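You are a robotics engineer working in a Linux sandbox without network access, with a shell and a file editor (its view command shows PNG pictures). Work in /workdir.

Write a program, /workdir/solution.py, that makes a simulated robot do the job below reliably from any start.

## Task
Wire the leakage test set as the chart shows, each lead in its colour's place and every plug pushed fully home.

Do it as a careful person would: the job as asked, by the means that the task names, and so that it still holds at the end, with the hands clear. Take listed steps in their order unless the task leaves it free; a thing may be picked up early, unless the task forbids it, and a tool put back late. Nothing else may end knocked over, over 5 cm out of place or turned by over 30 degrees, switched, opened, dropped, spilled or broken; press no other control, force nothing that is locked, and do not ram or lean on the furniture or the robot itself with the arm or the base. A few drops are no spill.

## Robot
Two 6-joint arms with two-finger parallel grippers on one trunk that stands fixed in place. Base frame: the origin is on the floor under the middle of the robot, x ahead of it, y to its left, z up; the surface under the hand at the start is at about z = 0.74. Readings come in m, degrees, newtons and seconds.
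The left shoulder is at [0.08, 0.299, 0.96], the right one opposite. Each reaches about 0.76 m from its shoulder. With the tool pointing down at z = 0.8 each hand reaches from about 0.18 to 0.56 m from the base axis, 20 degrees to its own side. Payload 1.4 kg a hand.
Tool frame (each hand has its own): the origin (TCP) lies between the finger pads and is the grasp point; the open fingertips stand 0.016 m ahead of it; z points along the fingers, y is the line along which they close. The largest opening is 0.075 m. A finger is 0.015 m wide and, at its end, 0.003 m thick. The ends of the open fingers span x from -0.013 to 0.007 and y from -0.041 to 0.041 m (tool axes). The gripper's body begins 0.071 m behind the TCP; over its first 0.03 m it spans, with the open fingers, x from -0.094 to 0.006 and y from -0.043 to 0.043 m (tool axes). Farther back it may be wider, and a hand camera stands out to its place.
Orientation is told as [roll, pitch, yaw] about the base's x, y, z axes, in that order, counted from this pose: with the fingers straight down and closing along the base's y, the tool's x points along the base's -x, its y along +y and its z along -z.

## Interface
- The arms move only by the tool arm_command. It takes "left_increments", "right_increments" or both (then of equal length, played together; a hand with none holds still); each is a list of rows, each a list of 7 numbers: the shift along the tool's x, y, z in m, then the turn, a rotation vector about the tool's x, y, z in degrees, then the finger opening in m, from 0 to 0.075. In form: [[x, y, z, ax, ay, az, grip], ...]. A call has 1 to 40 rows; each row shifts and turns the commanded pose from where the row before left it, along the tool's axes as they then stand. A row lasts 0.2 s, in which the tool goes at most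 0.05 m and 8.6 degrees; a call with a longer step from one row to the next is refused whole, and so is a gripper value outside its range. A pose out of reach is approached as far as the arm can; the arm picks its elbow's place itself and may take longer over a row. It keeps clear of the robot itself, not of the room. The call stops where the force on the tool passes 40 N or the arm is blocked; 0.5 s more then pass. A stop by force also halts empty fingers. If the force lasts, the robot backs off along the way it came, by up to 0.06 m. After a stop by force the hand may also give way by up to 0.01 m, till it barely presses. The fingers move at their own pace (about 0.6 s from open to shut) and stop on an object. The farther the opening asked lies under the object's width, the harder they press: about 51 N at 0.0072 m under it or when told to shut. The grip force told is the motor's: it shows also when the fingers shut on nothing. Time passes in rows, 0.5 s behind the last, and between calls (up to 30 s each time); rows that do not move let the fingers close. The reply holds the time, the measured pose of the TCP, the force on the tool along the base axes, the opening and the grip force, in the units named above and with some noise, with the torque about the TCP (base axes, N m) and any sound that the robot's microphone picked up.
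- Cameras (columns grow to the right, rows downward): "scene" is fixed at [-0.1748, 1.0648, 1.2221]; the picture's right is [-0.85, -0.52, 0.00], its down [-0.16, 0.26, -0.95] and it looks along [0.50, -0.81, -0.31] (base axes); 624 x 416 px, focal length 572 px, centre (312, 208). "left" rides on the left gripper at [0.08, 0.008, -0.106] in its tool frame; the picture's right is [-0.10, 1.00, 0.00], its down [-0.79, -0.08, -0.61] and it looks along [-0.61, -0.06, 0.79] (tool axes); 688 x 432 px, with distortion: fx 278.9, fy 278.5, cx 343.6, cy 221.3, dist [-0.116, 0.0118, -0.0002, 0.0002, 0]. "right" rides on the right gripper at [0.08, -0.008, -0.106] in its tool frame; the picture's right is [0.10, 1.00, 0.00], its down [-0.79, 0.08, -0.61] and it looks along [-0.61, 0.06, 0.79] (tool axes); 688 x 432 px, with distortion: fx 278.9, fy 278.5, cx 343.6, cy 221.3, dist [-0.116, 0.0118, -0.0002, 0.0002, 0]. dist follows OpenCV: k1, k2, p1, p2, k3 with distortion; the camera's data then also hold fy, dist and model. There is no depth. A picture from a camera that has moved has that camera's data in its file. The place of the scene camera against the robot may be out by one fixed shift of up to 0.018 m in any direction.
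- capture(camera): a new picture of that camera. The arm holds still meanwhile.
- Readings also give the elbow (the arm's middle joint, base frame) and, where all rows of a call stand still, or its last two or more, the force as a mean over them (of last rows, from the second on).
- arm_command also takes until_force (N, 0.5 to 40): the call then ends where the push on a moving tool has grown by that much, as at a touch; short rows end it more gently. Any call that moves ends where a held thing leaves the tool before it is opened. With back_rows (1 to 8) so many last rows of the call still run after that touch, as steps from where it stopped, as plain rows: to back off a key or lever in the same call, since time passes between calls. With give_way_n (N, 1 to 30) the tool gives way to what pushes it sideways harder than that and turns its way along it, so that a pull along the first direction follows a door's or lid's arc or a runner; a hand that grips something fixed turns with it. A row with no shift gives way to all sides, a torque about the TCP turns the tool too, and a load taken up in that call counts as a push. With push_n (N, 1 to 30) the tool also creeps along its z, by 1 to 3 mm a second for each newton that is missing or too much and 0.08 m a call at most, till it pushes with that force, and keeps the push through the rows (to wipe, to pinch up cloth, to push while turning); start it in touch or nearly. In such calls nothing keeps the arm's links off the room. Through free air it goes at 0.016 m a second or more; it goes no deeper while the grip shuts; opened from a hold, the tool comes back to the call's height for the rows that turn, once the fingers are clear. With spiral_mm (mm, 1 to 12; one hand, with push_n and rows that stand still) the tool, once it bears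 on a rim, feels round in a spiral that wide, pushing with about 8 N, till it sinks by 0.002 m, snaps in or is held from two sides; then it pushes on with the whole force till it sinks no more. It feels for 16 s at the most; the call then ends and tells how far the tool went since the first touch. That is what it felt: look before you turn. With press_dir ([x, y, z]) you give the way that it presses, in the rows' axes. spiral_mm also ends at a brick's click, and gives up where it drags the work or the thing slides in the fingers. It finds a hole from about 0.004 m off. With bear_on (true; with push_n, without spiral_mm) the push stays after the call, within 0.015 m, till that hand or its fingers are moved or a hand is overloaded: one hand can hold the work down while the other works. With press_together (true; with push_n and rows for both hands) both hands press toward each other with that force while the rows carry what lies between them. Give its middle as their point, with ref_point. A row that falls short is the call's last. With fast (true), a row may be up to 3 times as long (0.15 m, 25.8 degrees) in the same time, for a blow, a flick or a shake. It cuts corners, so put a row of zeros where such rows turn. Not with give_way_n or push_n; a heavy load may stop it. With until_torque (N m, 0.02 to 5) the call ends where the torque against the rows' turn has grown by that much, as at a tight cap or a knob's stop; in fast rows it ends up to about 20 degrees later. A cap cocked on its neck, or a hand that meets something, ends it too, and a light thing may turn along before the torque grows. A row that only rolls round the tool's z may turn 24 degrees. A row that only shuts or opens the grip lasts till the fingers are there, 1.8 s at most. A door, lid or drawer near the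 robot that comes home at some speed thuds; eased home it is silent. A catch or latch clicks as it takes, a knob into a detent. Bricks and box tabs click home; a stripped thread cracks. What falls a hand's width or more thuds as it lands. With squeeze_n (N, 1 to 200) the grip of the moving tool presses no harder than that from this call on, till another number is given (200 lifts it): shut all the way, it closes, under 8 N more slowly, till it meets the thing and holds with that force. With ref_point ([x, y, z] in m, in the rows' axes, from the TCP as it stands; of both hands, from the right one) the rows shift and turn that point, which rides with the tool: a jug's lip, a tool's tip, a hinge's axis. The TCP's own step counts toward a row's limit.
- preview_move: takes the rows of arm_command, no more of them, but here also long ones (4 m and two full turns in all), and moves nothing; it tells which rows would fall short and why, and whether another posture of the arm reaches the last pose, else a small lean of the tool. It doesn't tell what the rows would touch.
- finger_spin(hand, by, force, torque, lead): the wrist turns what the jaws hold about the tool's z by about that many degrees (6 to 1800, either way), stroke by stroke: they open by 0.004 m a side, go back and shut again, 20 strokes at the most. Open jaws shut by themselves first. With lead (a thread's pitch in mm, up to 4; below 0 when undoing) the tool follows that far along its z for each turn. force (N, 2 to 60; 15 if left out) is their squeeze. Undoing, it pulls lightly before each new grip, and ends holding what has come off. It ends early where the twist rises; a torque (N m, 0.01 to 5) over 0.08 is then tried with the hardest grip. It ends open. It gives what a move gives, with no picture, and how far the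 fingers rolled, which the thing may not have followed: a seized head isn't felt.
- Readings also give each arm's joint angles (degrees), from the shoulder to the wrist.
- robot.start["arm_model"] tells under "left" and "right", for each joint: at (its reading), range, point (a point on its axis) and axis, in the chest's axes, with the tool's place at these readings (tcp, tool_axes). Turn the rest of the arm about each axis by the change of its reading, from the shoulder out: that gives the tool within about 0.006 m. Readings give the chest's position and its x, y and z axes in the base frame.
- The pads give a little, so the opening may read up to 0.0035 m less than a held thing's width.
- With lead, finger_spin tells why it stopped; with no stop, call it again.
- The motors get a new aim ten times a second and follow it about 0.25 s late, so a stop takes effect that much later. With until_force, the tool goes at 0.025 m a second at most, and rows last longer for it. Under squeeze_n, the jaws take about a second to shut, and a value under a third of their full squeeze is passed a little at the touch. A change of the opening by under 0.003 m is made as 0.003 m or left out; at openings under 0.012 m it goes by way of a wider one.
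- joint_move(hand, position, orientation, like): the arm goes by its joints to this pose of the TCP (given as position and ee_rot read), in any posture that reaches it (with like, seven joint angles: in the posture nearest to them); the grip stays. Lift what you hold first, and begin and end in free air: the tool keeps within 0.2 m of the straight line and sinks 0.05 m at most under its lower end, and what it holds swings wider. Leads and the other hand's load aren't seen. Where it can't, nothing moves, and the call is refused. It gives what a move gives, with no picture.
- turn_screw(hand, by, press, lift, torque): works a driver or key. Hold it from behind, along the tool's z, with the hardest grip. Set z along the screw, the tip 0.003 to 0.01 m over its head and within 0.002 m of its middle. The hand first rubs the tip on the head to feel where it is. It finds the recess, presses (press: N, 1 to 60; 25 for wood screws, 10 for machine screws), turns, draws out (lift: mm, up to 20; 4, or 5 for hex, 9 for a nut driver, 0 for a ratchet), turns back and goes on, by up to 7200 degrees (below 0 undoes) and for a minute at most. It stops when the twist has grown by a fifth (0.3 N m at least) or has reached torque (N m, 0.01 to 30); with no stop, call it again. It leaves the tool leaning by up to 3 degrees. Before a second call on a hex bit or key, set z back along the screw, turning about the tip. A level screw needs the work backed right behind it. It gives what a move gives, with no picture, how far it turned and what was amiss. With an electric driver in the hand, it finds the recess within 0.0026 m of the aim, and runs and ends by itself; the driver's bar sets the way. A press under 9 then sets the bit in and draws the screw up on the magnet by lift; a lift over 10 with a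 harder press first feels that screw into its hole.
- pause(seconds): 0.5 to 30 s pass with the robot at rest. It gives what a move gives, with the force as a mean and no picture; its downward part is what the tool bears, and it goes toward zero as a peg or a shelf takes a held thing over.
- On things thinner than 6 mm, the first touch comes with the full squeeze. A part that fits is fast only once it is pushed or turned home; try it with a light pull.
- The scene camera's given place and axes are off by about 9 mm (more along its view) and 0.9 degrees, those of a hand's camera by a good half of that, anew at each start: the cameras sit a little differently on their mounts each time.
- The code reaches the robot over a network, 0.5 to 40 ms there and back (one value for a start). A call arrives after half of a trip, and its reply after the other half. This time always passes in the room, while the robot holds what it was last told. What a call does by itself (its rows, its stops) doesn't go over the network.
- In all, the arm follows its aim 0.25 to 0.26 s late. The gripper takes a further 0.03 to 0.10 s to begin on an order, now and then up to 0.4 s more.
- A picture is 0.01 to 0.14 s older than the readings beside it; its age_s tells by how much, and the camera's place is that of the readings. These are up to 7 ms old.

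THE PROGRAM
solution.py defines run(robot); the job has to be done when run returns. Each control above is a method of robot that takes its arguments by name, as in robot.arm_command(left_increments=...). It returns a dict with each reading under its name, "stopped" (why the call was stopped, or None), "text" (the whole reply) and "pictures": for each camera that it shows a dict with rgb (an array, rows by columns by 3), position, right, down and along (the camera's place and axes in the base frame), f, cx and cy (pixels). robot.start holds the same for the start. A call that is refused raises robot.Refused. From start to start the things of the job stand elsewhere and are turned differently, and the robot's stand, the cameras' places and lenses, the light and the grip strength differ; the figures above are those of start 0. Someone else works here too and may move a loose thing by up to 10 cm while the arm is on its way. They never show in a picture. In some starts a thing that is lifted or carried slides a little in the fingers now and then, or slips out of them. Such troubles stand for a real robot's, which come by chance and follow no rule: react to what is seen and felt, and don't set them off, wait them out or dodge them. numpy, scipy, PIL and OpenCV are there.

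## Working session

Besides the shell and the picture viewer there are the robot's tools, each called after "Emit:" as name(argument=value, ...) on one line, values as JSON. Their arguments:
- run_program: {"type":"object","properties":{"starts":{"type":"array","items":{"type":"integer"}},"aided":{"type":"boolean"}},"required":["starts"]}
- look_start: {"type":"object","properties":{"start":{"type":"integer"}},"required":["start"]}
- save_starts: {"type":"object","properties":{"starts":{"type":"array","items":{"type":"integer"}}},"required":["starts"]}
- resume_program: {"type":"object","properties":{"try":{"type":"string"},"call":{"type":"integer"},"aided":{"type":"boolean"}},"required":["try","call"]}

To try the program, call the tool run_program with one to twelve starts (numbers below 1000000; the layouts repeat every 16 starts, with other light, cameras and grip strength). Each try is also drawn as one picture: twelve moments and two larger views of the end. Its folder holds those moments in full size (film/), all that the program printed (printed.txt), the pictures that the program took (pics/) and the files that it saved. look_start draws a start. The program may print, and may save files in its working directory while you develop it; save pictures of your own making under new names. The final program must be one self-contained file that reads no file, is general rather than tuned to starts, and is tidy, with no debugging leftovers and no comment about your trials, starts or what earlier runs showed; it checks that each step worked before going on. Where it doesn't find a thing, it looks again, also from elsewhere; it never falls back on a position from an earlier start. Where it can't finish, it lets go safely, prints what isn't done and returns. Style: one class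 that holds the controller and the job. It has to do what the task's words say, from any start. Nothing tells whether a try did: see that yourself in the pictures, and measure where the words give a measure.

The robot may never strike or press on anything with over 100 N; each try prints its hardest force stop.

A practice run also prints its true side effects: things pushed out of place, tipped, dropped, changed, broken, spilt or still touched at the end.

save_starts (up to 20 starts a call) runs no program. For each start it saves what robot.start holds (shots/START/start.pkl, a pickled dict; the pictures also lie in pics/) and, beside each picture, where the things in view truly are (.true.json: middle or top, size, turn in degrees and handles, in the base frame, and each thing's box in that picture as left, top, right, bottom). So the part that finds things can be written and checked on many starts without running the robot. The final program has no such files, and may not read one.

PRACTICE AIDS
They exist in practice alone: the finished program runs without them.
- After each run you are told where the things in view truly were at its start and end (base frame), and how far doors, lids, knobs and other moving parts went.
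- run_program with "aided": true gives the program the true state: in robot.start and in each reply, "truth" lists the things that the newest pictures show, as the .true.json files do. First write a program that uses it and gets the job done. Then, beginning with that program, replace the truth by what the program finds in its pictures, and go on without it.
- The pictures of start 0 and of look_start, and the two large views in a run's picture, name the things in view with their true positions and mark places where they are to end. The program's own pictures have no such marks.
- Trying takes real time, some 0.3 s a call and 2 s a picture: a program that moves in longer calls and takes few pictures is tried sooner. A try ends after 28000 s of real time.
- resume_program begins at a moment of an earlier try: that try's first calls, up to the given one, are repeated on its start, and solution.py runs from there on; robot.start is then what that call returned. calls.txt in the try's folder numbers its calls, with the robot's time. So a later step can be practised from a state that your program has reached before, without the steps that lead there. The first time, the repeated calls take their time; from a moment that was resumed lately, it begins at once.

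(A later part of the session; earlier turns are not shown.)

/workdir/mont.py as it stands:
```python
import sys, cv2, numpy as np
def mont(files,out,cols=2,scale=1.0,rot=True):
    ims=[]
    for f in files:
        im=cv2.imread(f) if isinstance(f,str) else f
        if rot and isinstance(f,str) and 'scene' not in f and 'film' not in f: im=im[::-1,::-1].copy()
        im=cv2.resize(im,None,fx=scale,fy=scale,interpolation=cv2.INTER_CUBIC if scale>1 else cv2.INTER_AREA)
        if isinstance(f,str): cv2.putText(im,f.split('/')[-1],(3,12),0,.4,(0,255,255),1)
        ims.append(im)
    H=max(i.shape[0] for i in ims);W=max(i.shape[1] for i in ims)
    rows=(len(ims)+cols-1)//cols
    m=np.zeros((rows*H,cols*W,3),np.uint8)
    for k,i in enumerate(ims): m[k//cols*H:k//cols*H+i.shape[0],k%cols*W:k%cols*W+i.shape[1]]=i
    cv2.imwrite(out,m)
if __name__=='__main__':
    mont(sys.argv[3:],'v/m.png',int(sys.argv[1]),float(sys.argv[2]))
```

```bash
cd /workdir; ls; ls runs; wc -l src/*.py devlib.py solution.py; cat solution.py devlib.py lg.sh pv.py off.py
```

```text
__pycache__
a1.py
a2.py
a3.py
a4.py
a5.py
a6.py
a7.py
an.py
ba.pkl
dev.py
devlib.py
init.pkl
k1.py
k2.py
lg.sh
mont.py
off.py
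pics
pred.pkl
pred0.pkl
pv.py
runs
shots
solution.py
src
start0
t1.py
t2.py
t3.py
t4.py
t5.py
v
002_start1
003_start1
003_start13
003_start6
004_start1
005_start1
006_start1
007_start1
008_start1
009_start1
010_start1
011_start1
012_start1
  146 src/0_head.py
   98 src/1_arm.py
  265 src/2_see.py
  184 src/3_plug.py
   87 src/4_move.py
  375 src/5_job.py
   44 devlib.py
   15 solution.py
 1214 total
import sys,traceback; sys.path.insert(0,'/workdir')
from devlib import *
exec(source())
def run(robot):
    r=Spy(robot); w=dev_class(globals())(r)
    try:
        w.prepare(); print(w.chart,r.n); w.save()
        for c in ('red','green','yellow','blue','black'):
            for k in range(6):
                if w.open_sockets(c): w.advance(c); w.save('state%d.pkl'%r.n)
        for y in(.12,-.12):
            V=w.overview(y,((-.1,-.04),(-.1,.04)))
        w.park(w.working)
    except Exception: traceback.print_exc(file=sys.stdout)
    w.dump(); print(' '*3000,w.plugged)
import pickle,time,numpy as np,cv2,os
np.set_printoptions(suppress=True,precision=4,linewidth=170)
def source(parts=None):
    import glob
    return ''.join(open(f).read() for f in sorted(glob.glob('/workdir/src/*.py')) if parts is None or f.split('/')[-1][0] in parts)
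class Spy:
    """logs calls of the robot"""
    def __init__(s,r): s.r=r; s.start=r.start; s.Refused=r.Refused; s.n=0; s.truth=r.start.get('truth'); s.log=[]; s.last=r.start
    def __getattr__(s,name):
        def f(**kw):
            o=getattr(s.r,name)(**kw); s.n+=1
            if o.get('truth'): s.truth=o['truth']
            if 'clock' in o: s.last=o
            if o.get('stopped'): print('   [stop]',s.n,o['stopped'])
            ex={k:v for k,v in o.items() if not k.startswith(('left','right','chest')) and k not in('text','pictures','truth','clock','stopped','taken')}
            ex={k:v for k,v in ex.items() if not k.startswith('stop')}
            if ex: print('   [extra]',s.n,ex)
            return o
        return f
def mm(v): return (np.asarray(v)*1e3).round(1)
def revive(cls,robot,path):
    r=Spy(robot); w=cls.__new__(cls); w.__dict__.update(pickle.load(open(path,'rb'))); w.robot=r; w.reading=r.pause(seconds=.5); return r,w
def dev_class(G):
    """subclass that logs views and compares with the truth"""
    B=G['LeakageSetWiring']; apply=G['apply']; heading=G['heading']
    class Dev(B):
        views=[]
        def snap(s,hand):
            v=B.snap(s,hand); Dev.views.append((v,s.robot.n,dict(s.plugged),s.robot.truth,s.fingertips[hand])); return v
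        def origin(s):
            return np.array([min((.49,.54),key=lambda x:abs(x-s.errors[0])),min((-.022,.028,.078,.128),key=lambda y:abs(y-s.errors[1])),.74])
        def note(s,tag,colour,p,val):
            t=''
            T=[t for t in (s.robot.truth or []) if t['name']==colour+' banana plug']
            if T:
                c=apply(p,[.0085,0,0]); k=min(T,key=lambda t:np.linalg.norm(t['centre']-s.origin()-c))
                t=' err %s %.0f tilt %s'%(mm(c-(k['centre']-s.origin())),(np.degrees(heading(p))-k['yaw']-90+180)%360-180,k['tilt'])
            print(' %s %s n%d p%d %s h%.0f p%.1f q%.3f gap%.1f%s'%(tag,colour,s.robot.n,len(Dev.views)-1,mm(p[:3,3]),np.degrees(heading(p)),np.degrees(np.arcsin(p[2,0])),val,1e3*s.reading[s.working+'_finger_gap'],t))
        def save(s,name='state.pkl'):
            pickle.dump({k:v for k,v in s.__dict__.items() if k not in('robot','reading')},open(name,'wb'))
        def dump(s):
            s.save('end.pkl')
            pickle.dump([dict(hand=v.hand,pose=v.pose,gap=v.gap,n=n,plugged=p,truth=t,tips=f,lens={k:x for k,x in v.lens.items() if k!='rgb'}) for v,n,p,t,f in Dev.views],open('views.pkl','wb'))
    return Dev
grep -v "^ *$" runs/$1*/printed.txt | grep -v "extra.*snap" | sed -e 's/np.float64//g' -e 's/  */ /g' -e 's/\[ /[/g' | cut -c1-${2:-200}
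"""python3 pv.py RUN COLS SCALE k...  -> montage of the k-th snaps"""
import sys,glob,cv2,numpy as np
from mont import mont
def files(run): return [f for f in sorted(glob.glob(f'/workdir/runs/{run}*/pics/*.png'),key=lambda f:int(f.split('/')[-1].split('_')[0])) if not f.split('/')[-1].startswith('000') and 'scene' not in f]
if __name__=='__main__':
    F=files(sys.argv[1]); ims=[]
    for k in sys.argv[4:]:
        im=cv2.imread(F[int(k)])[::-1,::-1]
        im=np.ascontiguousarray((255*(im/255.)**.8).astype(np.uint8)); cv2.putText(im,'p'+k,(3,22),0,.7,(0,255,255),2); ims.append(im)
    mont(ims,'v/m.png',int(sys.argv[2]),float(sys.argv[3]))
"""offline access to a run's views"""
import pickle,glob,sys,time,numpy as np,cv2
from devlib import *
from mont import mont
from pv import files
exec(source())
class Run:
    def __init__(s,run):
        s.dir=glob.glob(f'/workdir/runs/{run}*')[0]; s.V=pickle.load(open(s.dir+'/views.pkl','rb')); s.F=files(run)[-len(s.V):]
        s.w=w=LeakageSetWiring.__new__(LeakageSetWiring); w.__dict__.update(pickle.load(open(s.dir+'/end.pkl','rb')))
        s.o=np.array([min((.49,.54),key=lambda x:abs(x-w.errors[0])),min((-.022,.028,.078,.128),key=lambda y:abs(y-w.errors[1])),.74])
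    def view(s,k):
        d=s.V[k]; rgb=cv2.imread(s.F[k])[...,::-1]; s.w.plugged=d['plugged']
        v=SimpleNamespace(hand=d['hand'],lens=dict(d['lens'],rgb=rgb),pose=d['pose'].copy(),gap=d['gap'],maps={},rgb=cv2.GaussianBlur(rgb.astype(np.float32),(0,0),.6))
        s.w.clear_mask(v); return v
    def truth(s,k,colour):
        return [pose(np.array(t['centre'])-s.o,(0,0,np.radians(t['yaw']+90)))@pose(turn=(0,np.radians(90-t['tilt']),0))@pose((-.0085,0,0)) for t in (s.V[k]['truth'] or []) if t['name']==colour+' banana plug']
    def crop(s,v,plugs,at,size=(110,100),z=4,text='',img=None):
        im=np.asarray(v.lens['rgb'])[...,::-1] if img is None else img
        im=cv2.resize((255*(im/255.)**.7).astype(np.uint8),None,fx=z,fy=z,interpolation=cv2.INTER_CUBIC)
        for p,c in zip(plugs,((255,0,255),(0,255,255),(255,255,0))):
            for u in s.w.pixels(v,apply(p,s.w.plug_outline(apply(inverse(p),v.pose[:3,3]))[0])): cv2.circle(im,tuple(np.round((u+.5)*z-.5).astype(int)),1,c,-1)
        u=s.w.pixels(v,at)*z; cr=cv2.getRectSubPix(im,(size[0]*z,size[1]*z),tuple(map(float,u)))[::-1,::-1].copy()
        cv2.putText(cr,text,(2,14),0,.5,(0,255,255),1); return cr
```

```bash
cd /workdir; cat src/0_head.py src/1_arm.py src/2_see.py
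```

```text
"""Wire the leakage test set as its chart shows.

All work is planned in the bench frame: its origin lies on the bench top under the middle of the
instruments' fronts, x points into the instruments, y to the left along them and z up.  Each hand's
camera finds this frame from the sockets and panels, which also calibrates the arm's readings.
A plug's frame lies in the middle of its body, with x along the pin.  A hand's frame lies between
the lowest corners of its fingertips, with the tool's axes.  Poses are 4 x 4 matrices.
"""
import itertools
from types import SimpleNamespace

import cv2
import numpy as np
from scipy.spatial.transform import Rotation

HANDS = ("left", "right")
SIDE = {"left": 1, "right": -1}
JOINTS = [0, 1, 3, 4, 5, 6]
FINGERS_DOWN = np.diag([-1.0, 1.0, -1.0])

# The test set (m): sockets from left to right, panels as (middle, half width).
SOCKET_Y = np.array([205.5, 165.5, 105.5, 65.5, 10.5, -29.5, -69.5, -125.5, -165.5, -205.5]) / 1000
SOCKET_Z, SOCKET_RADIUS = 0.040, 0.00785
PANELS = np.array([[185.5, 47.0], [85.5, 41.6], [-29.5, 62.2], [-165.5, 62.1]]) / 1000
PANEL_TOP = 0.072

# A plug (m): half its body, the rounding of its edges, its dim rim in pictures, its pin and its strain relief.
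BODY, ROUNDING, RIM = np.array([0.016, 0.007, 0.007]), 0.002, 0.0003
PIN_TIP, PIN_RADIUS = 0.033, 0.002
PIN_LENGTH = PIN_TIP - BODY[0]
RELIEF_END, RELIEF_RADII = -0.028, (0.0045, 0.0024)

# The leads' hues, as log(R/G) and log(B/G) less those of the bench top.
HUES = {"blue": (-0.35, 0.57), "green": (-0.70, -0.62), "red": (1.20, -0.18), "yellow": (0.30, -1.15),
        "black": (0.17, -0.08)}

# The chart's inks, as shares of its white.
INKS = {"black": (0.25, 0.25, 0.25), "red": (0.75, 0.25, 0.25), "green": (0.25, 0.62, 0.35),
        "blue": (0.25, 0.40, 0.80), "yellow": (0.95, 0.78, 0.28)}

# How far a plug may be from where it is expected (m, radians): lying on the bench, and in the fingers.
LYING = (0.01, 0.01, 0.0006, 0.03, 0.03, 0.3)
HELD = (0.0004, 0.0007, 0.003, 0.02, 0.1, 0.02)
SEATED = (0.005, 0.0005, 0.0003, 0.05, 0.015, 0.03)

# The stiffness of the arms' joints (N m per radian), and the lean of the fingers on a plug (degrees).
STIFFNESS = np.array([250.0, 300.0, 200.0, 14.0, 12.0, 8.0])
TILT = 28
FLEX = 0.00025  # m per N that the readings run ahead of a pushing hand

# The pushes on a plug, in turn: force (N), pitch and yaw (degrees).  A lead that pulls by SNAG (N) is caught.
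PUSHES = [(force, 0, 0) for force in (0, 4, 7, 10, 12, 14, 16, 18)] + [
    (force, size * pitch, size * yaw) for force, size in ((18, 2), (19, 4), (21, 2))
    for pitch, yaw in ((-1, 0), (1, 0), (0, 1), (0, -1))] + [(21, 0, 0)]
SNAG = 16

# The fingertips in the tool frame, and the corners of a finger from its tip (y outward).
FINGERTIPS = np.array([0.007, 0.0, 0.016])
FINGER = np.array([[0, 0, 0], [0, 2, 0], [-12, 0, 0], [-12, 2, 0], [0, 24, -56], [0, 26, -72], [0, 2, -72],
                   [-75, 2, -68], [-75, 26, -68]]) / 1000
GRIPPER = np.array(list(itertools.product((-0.1, 0.003), (-0.048, 0.048), (-0.1, -0.068))))
OPEN = 0.075


def pose(position=(0, 0, 0), turn=(0, 0, 0)):
    """The pose with this position and this rotation vector (radians)."""
    result = np.eye(4)
    result[:3, :3] = cv2.Rodrigues(np.array(turn, float))[0]
    result[:3, 3] = position
    return result


def twist(transform):
    """Position and rotation vector of a pose, as six numbers."""
    return np.r_[transform[:3, 3], Rotation.from_matrix(transform[:3, :3]).as_rotvec()]


def inverse(transform):
    return np.linalg.inv(transform)


def apply(transform, points):
    return np.asarray(points) @ transform[:3, :3].T + transform[:3, 3]


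def unit(vectors):
    return vectors / np.linalg.norm(vectors, axis=-1, keepdims=True)


def heading(transform):
    """The direction of a pose's x axis on the bench (radians)."""
    return np.arctan2(transform[1, 0], transform[0, 0])


def hand_pose(position, yaw, tilt):
    """A hand whose fingers lean forward by tilt and which faces along yaw (degrees)."""
    result = pose(position, (0, 0, np.radians(yaw))) @ pose(turn=(0, -np.radians(tilt), 0))
    result[:3, :3] = result[:3, :3] @ FINGERS_DOWN
    return result


def lying(x, y, yaw=0.0):
    """The pose of a plug that lies flat on the bench (yaw in radians)."""
    return pose((x, y, BODY[2]), (0, 0, yaw))


def lattice(*axes):
    """All points whose coordinates are taken from these lists."""
    return np.array(list(itertools.product(*axes)), float)


def sample(image, pixels):
    """The image's values at an array of (column, row) places."""
    flat = pixels.reshape(-1, 2).astype(np.float32)
    padded = np.r_[flat, np.zeros((1024 - len(flat) % 1024, 2), np.float32)].reshape(-1, 1024, 2)
    values = cv2.remap(image, padded, None, cv2.INTER_LINEAR, borderMode=cv2.BORDER_REPLICATE)
    return values.reshape(padded.size // 2, -1)[:len(flat)].reshape(pixels.shape[:-1] + image.shape[2:])


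def ramp(values, low, high):
    return np.clip((values - low) / (high - low), 0, 1)


class LeakageSetWiring:
    """Controller and job: finds the test set, reads the chart and plugs the five leads in."""

    class Stuck(Exception):
        """A step did not work; the text tells which."""

    def __init__(self, robot):
        self.robot = robot
        self.reading = robot.start
        self.arm = robot.start["arm_model"]
        self.chest = np.array(robot.start["chest position"])
        self.grip = {hand: robot.start[hand + "_finger_gap"] for hand in HANDS}
        self.mount = {hand: inverse(self.tool_reading(hand)) @ self.camera_reading(robot.start["pictures"][hand])
                      for hand in HANDS}
        self.fingertips = {hand: inverse(self.mount[hand]) @ pose(FINGERTIPS) for hand in HANDS}
        self.errors, self.error_spread = self.expected_errors()
        self.sightings = []
        self.bench_colour = {}
        self.chart = None
        self.plugged = {}
        self.loose = {colour: [] for colour in HUES}
        self.working = HANDS[0]

    # ---------------------------------------------------------------- the arms and their errors

    def tool_reading(self, hand):
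        result = pose(self.reading[hand + "_position"])
        angles = self.reading[hand + "_ee_rot"]
        result[:3, :3] = Rotation.from_euler("xyz", angles, degrees=True).as_matrix() @ FINGERS_DOWN
        return result

    def joint_reading(self, hand):
        return np.array(self.reading[hand + "_joint angles"])[JOINTS]

    @staticmethod
    def camera_reading(picture):
        result = pose(picture["position"])
        result[:3, :3] = Rotation.from_matrix(np.c_[picture["right"], picture["down"], picture["along"]]).as_matrix()
        return result

    @staticmethod
    def expected_errors():
        """Mean and spread of the unknowns: the bench's place (x, y, z, yaw), then for each arm six
        joint offsets, three compliances (per N m of gravity) and the shift and turn of its camera."""
        mean = np.r_[np.zeros(6), np.radians([0.03, 0.06, 0.45]), np.zeros(6)]
        spread = np.r_[np.radians([0.5, 0.5, 0.6, 2.5, 2.5, 2.5, 0.05, 0.08, 0.25]), [0.005] * 3, [0.01] * 3]
        return np.r_[0.5, 0.0, 0.74, 0.0, mean, mean], np.r_[0.3, 0.3, 0.01, 0.05, spread, spread]

    @staticmethod
    def turn_about(axis, point, angle):
        result = pose(turn=axis * angle)
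        result[:3, 3] = point - result[:3, :3] @ point
        return result

    def posture(self, hand, joints):
        """Axes, gravity torques and tool pose of an arm at these joint angles, in the base frame."""
        model, moved, axes, points = self.arm[hand], pose(self.chest), [], []
        for index, angle in zip(JOINTS, joints):
            axes.append(moved[:3, :3] @ unit(np.array(model["axis"][index])))
            points.append(apply(moved, model["point"][index]))
            moved = self.turn_about(axes[-1], points[-1], np.radians(angle - model["at"][index])) @ moved
        tool = pose(model["tcp"])
        tool[:3, :3] = Rotation.from_matrix(np.array(model["tool_axes"]).T).as_matrix()
        tool, axes, points = moved @ tool, np.array(axes), np.array(points)
        masses = np.array([points[2], points[3], 0.6 * points[5] + 0.4 * tool[:3, 3]])
        weights = 9.81 * np.array([[0, 0, 0], [1.5, 1, 1], [0, 1, 1], [0, 0, 1], [0, 0, 1], [0, 0, 1]])
        levers = weights @ masses - weights.sum(1)[:, None] * points
        torques = (np.cross(levers, [0, 0, -1]) * axes).sum(1)
        return SimpleNamespace(joints=joints, axes=axes, points=points, torques=torques, tool=tool)

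    def corrections(self, hand, posture, errors=None):
        """The poses (before, after) that turn a camera's reading into its true pose on the bench."""
        errors = self.errors if errors is None else errors
        own = errors[4:19] if hand == "left" else errors[19:]
        angles = own[:6] + np.r_[0, own[6:9], own[8], 0] * posture.torques
        before = inverse(pose(errors[:3], (0, 0, errors[3])))
        for axis, point, angle in zip(posture.axes, posture.points, angles):
            before = before @ self.turn_about(axis, point, angle)
        return before, pose(own[9:12], own[12:])

    def where(self, hand):
        """The hand's true pose on the bench."""
        before, after = self.corrections(hand, self.posture(hand, self.joint_reading(hand)))
        return before @ self.tool_reading(hand) @ self.mount[hand] @ after @ self.fingertips[hand]

    def aim_for(self, hand, target):
        """The tool reading that puts the hand at a pose, and the degrees that the joints have to spare."""
        limits = np.array(self.arm[hand]["range"])[JOINTS]
        posture = self.posture(hand, np.array([0.0, 25.0, 100.0, 40.0, 90.0, 0.0]))
        for _ in range(25):
            before, after = self.corrections(hand, posture)
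            aim = inverse(before) @ target @ inverse(self.mount[hand] @ after @ self.fingertips[hand])
            miss = np.r_[aim[:3, 3] - posture.tool[:3, 3], twist(aim @ inverse(posture.tool))[3:]]
            if np.abs(miss).max() < 2e-4:
                return aim, min((posture.joints - limits[:, 0]).min(), (limits[:, 1] - posture.joints).min())
            jacobian = np.c_[np.cross(posture.axes, posture.tool[:3, 3] - posture.points), posture.axes].T
            step = np.degrees(np.linalg.solve(jacobian.T @ jacobian + 1e-5 * np.eye(6), jacobian.T @ miss))
            posture = self.posture(hand, posture.joints + step * min(1, 25 / np.abs(step).max()))
        return aim, -90.0

    def calibrate(self):
        """Fit the bench's place and the arms' errors to all sightings of the instruments."""
        mean, spread = self.expected_errors()
        nudges = np.diag(spread * 1e-3)

        def misses(errors, sighting):
            before, after = self.corrections(sighting.hand, sighting.posture, errors)
            return sighting.weight @ twist(before @ sighting.read @ after @ sighting.inverse)

        for _ in range(4):
            normal, gradient = np.diag(spread ** -2), (self.errors - mean) / spread ** 2
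            for sighting in self.sightings:
                miss = misses(self.errors, sighting)
                jacobian = np.zeros((6, len(mean)))
                for i in np.r_[0:4, 4:19] if sighting.hand == "left" else np.r_[0:4, 19:34]:
                    jacobian[:, i] = (misses(self.errors + nudges[i], sighting) - miss) / nudges[i, i]
                trust = 1 / max(1, np.linalg.norm(miss) / 3)
                normal += trust * jacobian.T @ jacobian
                gradient += trust * jacobian.T @ miss
            self.errors = self.errors - np.linalg.solve(normal, gradient)

    # ---------------------------------------------------------------- pictures and outlines

    def snap(self, hand):
        """A picture of this hand's camera, with the camera's pose as the readings give it."""
        lens = self.robot.capture(camera=hand)["pictures"][hand]
        view = SimpleNamespace(hand=hand, lens=lens, read=self.camera_reading(lens),
                               rgb=cv2.GaussianBlur(np.asarray(lens["rgb"], np.float32), (0, 0), 0.6),
                               posture=self.posture(hand, self.joint_reading(hand)),
                               gap=self.reading[hand + "_finger_gap"], maps={})
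        self.predict(view)
        return view

    def look(self, hand):
        """A picture whose camera pose is trued on the instruments, as far as they show."""
        view = self.snap(hand)
        self.fit_panels(view, np.r_[[0.0015] * 3, [0.005] * 3], (4, 3, 2))
        return view

    def predict(self, view):
        before, after = self.corrections(view.hand, view.posture)
        view.pose = before @ view.read @ after

    def hand_in(self, view):
        return view.pose @ self.fingertips[view.hand]

    @staticmethod
    def project(lens, points):
        """Pixels of points in the camera's frame; those outside the lens's field land far off."""
        depth = np.maximum(points[..., 2], 1e-3)
        x, y = points[..., 0] / depth, points[..., 1] / depth
        k1, k2, p1, p2, k3 = lens["dist"]
        r2 = x * x + y * y
        inner = np.minimum(r2, 4.0)
        gain = 1 + inner * (k1 + inner * (k2 + inner * k3))
        u = lens["f"] * (x * gain + 2 * p1 * x * y + p2 * (r2 + 2 * x * x)) + lens["cx"]
        v = lens["fy"] * (y * gain + p1 * (r2 + 2 * y * y) + 2 * p2 * x * y) + lens["cy"]
        return np.clip(np.stack([u, v], -1), -5000, 5000)

    @staticmethod
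    def rays(lens, pixels):
        """Unit directions of pixels in the camera's frame."""
        matrix = np.array([[lens["f"], 0, lens["cx"]], [0, lens["fy"], lens["cy"]], [0, 0, 1]])
        flat = cv2.undistortPointsIter(np.array(pixels, float).reshape(-1, 1, 2), matrix, np.array(lens["dist"], float),
                                       None, None, (cv2.TERM_CRITERIA_COUNT, 30, 0)).reshape(-1, 2)
        return unit(np.c_[flat, np.ones(len(flat))])

    def pixels(self, view, points):
        return self.project(view.lens, apply(inverse(view.pose), points))

    def cover(self, view, mask, points):
        """Mark in the mask what the hull of these points (camera frame) hides."""
        hull = cv2.convexHull(np.round(self.project(view.lens, points) * 8).astype(np.int32))
        cv2.fillConvexPoly(mask, hull, 1, shift=3)

    def clear_mask(self, view):
        """1 where neither the gripper nor a plugged plug hides the bench or the instruments."""
        if "clear" not in view.maps:
            mask = np.zeros(view.rgb.shape[:2], np.float32)
            for side in (-1, 1):
                corners = (FINGER + [0, view.gap / 2, 0]) * [1, side, 1]
                self.cover(view, mask, apply(self.fingertips[view.hand], corners))
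            self.cover(view, mask, apply(self.fingertips[view.hand], GRIPPER))
            plug = lattice((-1, 1), (-1, 1), (-1, 1)) * BODY
            for socket in self.plugged:
                self.cover(view, mask, apply(inverse(view.pose) @ self.seat(socket), plug))
            mask[[0, -1]] = mask[:, [0, -1]] = 1
            view.maps["clear"] = 1 - cv2.dilate(mask, np.ones((5, 5)))
        return view.maps["clear"]

    @staticmethod
    def find_edges(image, pixels, normals, reach):
        """Distance along each normal to the nearby place where the image falls off, and that fall."""
        steps = np.arange(-reach - 1, reach + 1.01, 0.5)
        beside = np.array([-1.0, 0.0, 1.0])[:, None, None] * (normals[:, ::-1] * [1, -1])
        places = pixels[:, None] + steps[:, None] * normals[:, None] + beside[:, :, None]
        profile = sample(image, places).mean(0).reshape(len(pixels), len(steps), -1)
        change, steps = profile[:, :-2] - profile[:, 2:], steps[1:-1]
        fall = np.sqrt((change ** 2).mean(2)) * np.where(change.sum(2) > 0, 1, 0.3)
        peaks = (fall[:, 1:-1] >= fall[:, :-2]) & (fall[:, 1:-1] > fall[:, 2:])
        best = (peaks * fall[:, 1:-1] * np.exp(-0.5 * (steps[1:-1] / reach) ** 2)).argmax(1) + 1
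        index = np.arange(len(pixels))
        before, top, after = (fall[index, best + k] for k in (-1, 0, 1))
        fraction = np.clip((before - after) / np.minimum(before - 2 * top + after, -1e-6), -1, 1)
        return steps[best] + 0.25 * fraction, top * peaks[index, best - 1]

    def outline_in(self, lens, points, normals, tangents):
        """Pixels and outward picture normals of outline points (camera frame)."""
        pixels = self.project(lens, points)
        along = self.project(lens, points + 1e-4 * tangents) - pixels
        outward = self.project(lens, points + 1e-4 * normals) - pixels
        across = unit(along[:, ::-1] * [1, -1] + 1e-9)
        return pixels, across * np.where((across * outward).sum(1) < 0, -1, 1)[:, None]

    def align(self, lens, placed, points, targets, normals, prior, spread, tolerance):
        """Move a thing's pose in the camera's frame until its points lie on their edges.
        Returns the pose, the pixel misses and the information that the edges give."""
        def misses(step):
            moved = apply(placed @ pose(step[:3], step[3:]), points)
            return ((self.project(lens, moved) - targets) * normals).sum(1)

        miss, step = misses(np.zeros(6)), np.zeros(6)
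        jacobian = np.array([(misses(nudge) - miss) / 1e-5 for nudge in 1e-5 * np.eye(6)]).T
        strayed = twist(inverse(prior) @ placed)
        for scale in np.r_[np.linspace(4 * tolerance, tolerance, 8), [tolerance] * 8]:
            weighted = jacobian.T / (1 + ((miss + jacobian @ step) / scale) ** 2)
            information = weighted @ jacobian
            step = -np.linalg.solve(information + spread, weighted @ miss + spread @ strayed)
        return placed @ pose(step[:3], step[3:]), miss + jacobian @ step, information

    # ---------------------------------------------------------------- the instruments

    @staticmethod
    def seat(socket):
        """The pose of a plug that is fully home."""
        return pose((-BODY[0], SOCKET_Y[socket], SOCKET_Z))

    def panel_outline(self):
        """Points on the rims of the free sockets and the panels, with normals that leave the grey."""
        angles = np.arange(16) * np.pi / 8
        ring = np.c_[0 * angles, np.cos(angles), np.sin(angles)]
        parts = [([0, y, SOCKET_Z] + SOCKET_RADIUS * ring, -ring)
                 for socket, y in enumerate(SOCKET_Y) if socket not in self.plugged]
        for middle, half in PANELS:
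            top = np.linspace([0, middle - 0.9 * half, PANEL_TOP], [0, middle + 0.9 * half, PANEL_TOP], 20)
            parts.append((top, np.tile([0.0, 0.0, 1.0], (20, 1))))
            for side in (-1.0, 1.0):
                edge = np.linspace([0, middle + side * half, 0.009], [0, middle + side * half, PANEL_TOP - 0.005], 14)
                parts.append((edge, np.tile([0.0, side, 0.0], (14, 1))))
        return np.vstack([part[0] for part in parts]), np.vstack([part[1] for part in parts])

    def fit_panels(self, view, spread, reaches):
        """True the view's pose on the panels' edges; returns how many fit and their information."""
        points, normals = self.panel_outline()
        placed = prior = inverse(view.pose)
        lever = np.eye(6)
        lever[:3, 3:] = np.cross(np.eye(3), view.pose[:3, 3]).T
        stiffness = lever.T @ np.diag(spread ** -2) @ lever
        for reach in reaches:
            turn = placed[:3, :3].T
            pixels, across = self.outline_in(view.lens, apply(placed, points), normals @ turn,
                                             np.cross([1, 0, 0], normals) @ turn)
            offsets, falls = self.find_edges(view.rgb, pixels, across, reach)
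            found = (sample(self.clear_mask(view), pixels) > 0.99) & (falls > 0.04 * sample(view.rgb, pixels).mean(1) + 0.5)
            if found.sum() < 40:
                return 0, None
            targets = pixels + offsets[:, None] * across
            placed, miss, information = self.align(view.lens, placed, points[found], targets[found], across[found],
                                                   prior, stiffness, reach / 5)
        view.pose = inverse(placed)
        return (np.abs(miss) < 0.5).sum(), information

    def sighting(self, view, information):
        """What a view tells about the arm's errors, allowing for the play of the joints."""
        lever = np.eye(6)
        lever[:3, 3:] = -np.cross(np.eye(3), view.pose[:3, 3]).T
        play = lever @ np.diag(np.r_[[0.0007] * 3, [0.0025] * 3] ** 2) @ lever.T
        covariance = np.linalg.inv(information + np.eye(6)) + play
        return SimpleNamespace(hand=view.hand, posture=view.posture, read=view.read, inverse=inverse(view.pose),
                               weight=np.linalg.inv(np.linalg.cholesky(covariance)))

    @staticmethod
    def dark_discs(view):
        """Pixels and contrast of dark discs on a lighter ground."""
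        grey = np.log(view.rgb.mean(2) + 8)
        best = np.zeros_like(grey)
        for radius, flatness in itertools.product((4, 5, 6.3, 8, 10, 12.5), (0.7, 1.0)):
            smooth = cv2.GaussianBlur(grey, (0, 0), 0.2 * radius)
            contrast = []
            for angle in np.arange(8) * np.pi / 4:
                dx, dy = radius * np.cos(angle), radius * flatness * np.sin(angle)
                outer, inner = (cv2.warpAffine(smooth, np.float32([[1, 0, k * dx], [0, 1, k * dy]]), grey.shape[::-1],
                                               borderMode=cv2.BORDER_REPLICATE) for k in (1.4, 0.6))
                contrast.append(outer - inner)
            best = np.maximum(best, (np.min(contrast, 0) + np.mean(contrast, 0) - np.std(contrast, 0)) / 2)
        rows, columns = np.nonzero((best == cv2.dilate(best, np.ones((9, 9)))) & (best > 0.15))
        order = np.argsort(-best[rows, columns])[:40]
        return np.c_[columns, rows][order].astype(float), best[rows, columns][order]

    def find_sockets(self, view):
        """Match the row of sockets with no idea of its place; returns a sighting or None."""
        pixels, contrast = self.dark_discs(view)
        rays = self.rays(view.lens, pixels) @ view.read[:3, :3].T if len(pixels) else []
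        worth, lines = np.minimum(2 * contrast, 1), set()
        for first, second in itertools.combinations(rays, 2):
            normal = unit(np.cross(first, second))
            if abs(normal[1]) < 0.5:
                lines.add(tuple(np.nonzero(np.abs(rays @ normal) * view.lens["f"] < 2)[0]))
        triples = SOCKET_Y[np.array(list(itertools.combinations(range(10), 3)))]
        share = (triples[:, 0] - triples[:, 1]) / (triples[:, 0] - triples[:, 2])
        best_score, best = 0, None
        for line in sorted(lines, key=lambda members: -worth[list(members)].sum())[:4]:
            line = np.array(sorted(line, key=lambda index: -rays[index, 1]))
            for left, middle, right in itertools.combinations(rays[line], 3):
                parts = np.linalg.lstsq(np.c_[left, right], middle, rcond=None)[0]
                first = np.outer(parts[0] / (1 - share), left)
                span = first - np.outer(parts[1] / share, right)
                first *= ((triples[:, 0] - triples[:, 2]) / np.linalg.norm(span, axis=1))[:, None]
                span = unit(span)
                rows = first[:, None] + (SOCKET_Y - triples[:, :1])[..., None] * span[:, None]
                height = rows[:, :, 2].mean(1) + view.read[2, 3] - self.errors[2] - SOCKET_Z
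                for row in rows[(span[:, 1] > 0.9) & (np.abs(span[:, 2]) < 0.17) & (np.abs(height) < 0.07)]:
                    miss = np.linalg.norm(np.cross(row[:, None], rays[line]), axis=2) / 0.003
                    score = (np.clip(1 - miss.min(1) ** 2, 0, 1) * worth[line[miss.argmin(1)]]).sum()
                    if score > best_score:
                        best_score, best = score, (row, miss.min(1) < 1, line[miss.argmin(1)])
        if best is None or best[1].sum() < 8:
            return None
        row, matched, discs = best
        along = unit(row[0] - row[-1])
        ahead = unit(np.cross(along, [0, 0, 1]))
        bench = pose()
        bench[:3, :3] = np.c_[ahead, along, np.cross(ahead, along)]
        bench[:3, 3] = view.read[:3, 3] + row.mean(0) - bench[:3, :3] @ [0, SOCKET_Y.mean(), SOCKET_Z]
        points = np.repeat(np.c_[np.zeros(10), SOCKET_Y, np.full(10, SOCKET_Z)][matched], 2, 0)
        placed = inverse(view.read) @ bench
        placed, _, information = self.align(view.lens, placed, points, np.repeat(pixels[discs[matched]], 2, 0),
                                            np.tile(np.eye(2), (matched.sum(), 1)), placed, 100 * np.eye(6), 1.0)
        view.pose = inverse(placed)
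        return self.sighting(view, information)

    def refit_views(self, views):
        """Calibrate on the panels' edges in these views; returns the views in which they fit."""
        for leans in (np.radians([-3, -1.5, 0, 1.5, 3]), [0.0]):
            sightings, good = [], []
            for view in views:
                self.predict(view)
                start, fits = view.pose, []
                for lean in leans:
                    view.pose = self.turn_about(np.array([0, 1, 0]), np.array([0, 0, SOCKET_Z]), lean) @ start
                    fits.append(self.fit_panels(view, np.r_[[0.01] * 3, [0.03] * 3], (5, 3, 2, 2)) + (view.pose,))
                count, information, view.pose = max(fits, key=lambda fit: fit[0])
                if count > 110:
                    sightings.append(self.sighting(view, information))
                    good.append(view)
            if len(good) < 3:
                return []
            self.sightings = [old for old in self.sightings if old.hand != views[0].hand] + sightings
            self.calibrate()
        return good

    def find_fingertips(self, views):
        """Place the fingertips in the camera's frame, from pictures with the fingers open."""
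        hand, lens = views[0].hand, views[0].lens
        grey = np.sort([view.rgb.mean(2) / np.median(view.rgb) for view in views], 0)[-2:].mean(0)
        nominal = inverse(self.mount[hand]) @ pose(FINGERTIPS)
        tips = []
        for side in (-1, 1):
            corner = self.project(lens, apply(nominal, [0, side * views[0].gap / 2, 0]))
            grid = corner + np.stack(np.meshgrid(*[np.arange(-34, 34, 0.25)] * 2), -1)
            patch = sample(grey.astype(np.float32), grid)
            dark = patch < (np.percentile(patch, 4) + np.percentile(patch, 70)) / 2
            labels = cv2.connectedComponents(dark.astype(np.uint8))[1]
            finger = grid[labels == np.bincount(labels[-1], dark[-1]).argmax()]
            end = finger[finger[:, 1] < finger[:, 1].min() + 1.6]
            tips.append([end[:, 0].mean(), finger[:, 1].min()])
        rays = self.rays(lens, tips)
        across = nominal[:3, 1]
        depths = np.linalg.lstsq(np.c_[-rays[0], rays[1]], across * (views[0].gap + 0.0022), rcond=None)[0]
        found = nominal.copy()
        found[:3, 3] = depths @ rays / 2
        if np.linalg.norm(found[:3, 3] - nominal[:3, 3]) > 0.02:
            return False
        self.fingertips[hand] = found
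        return True
```

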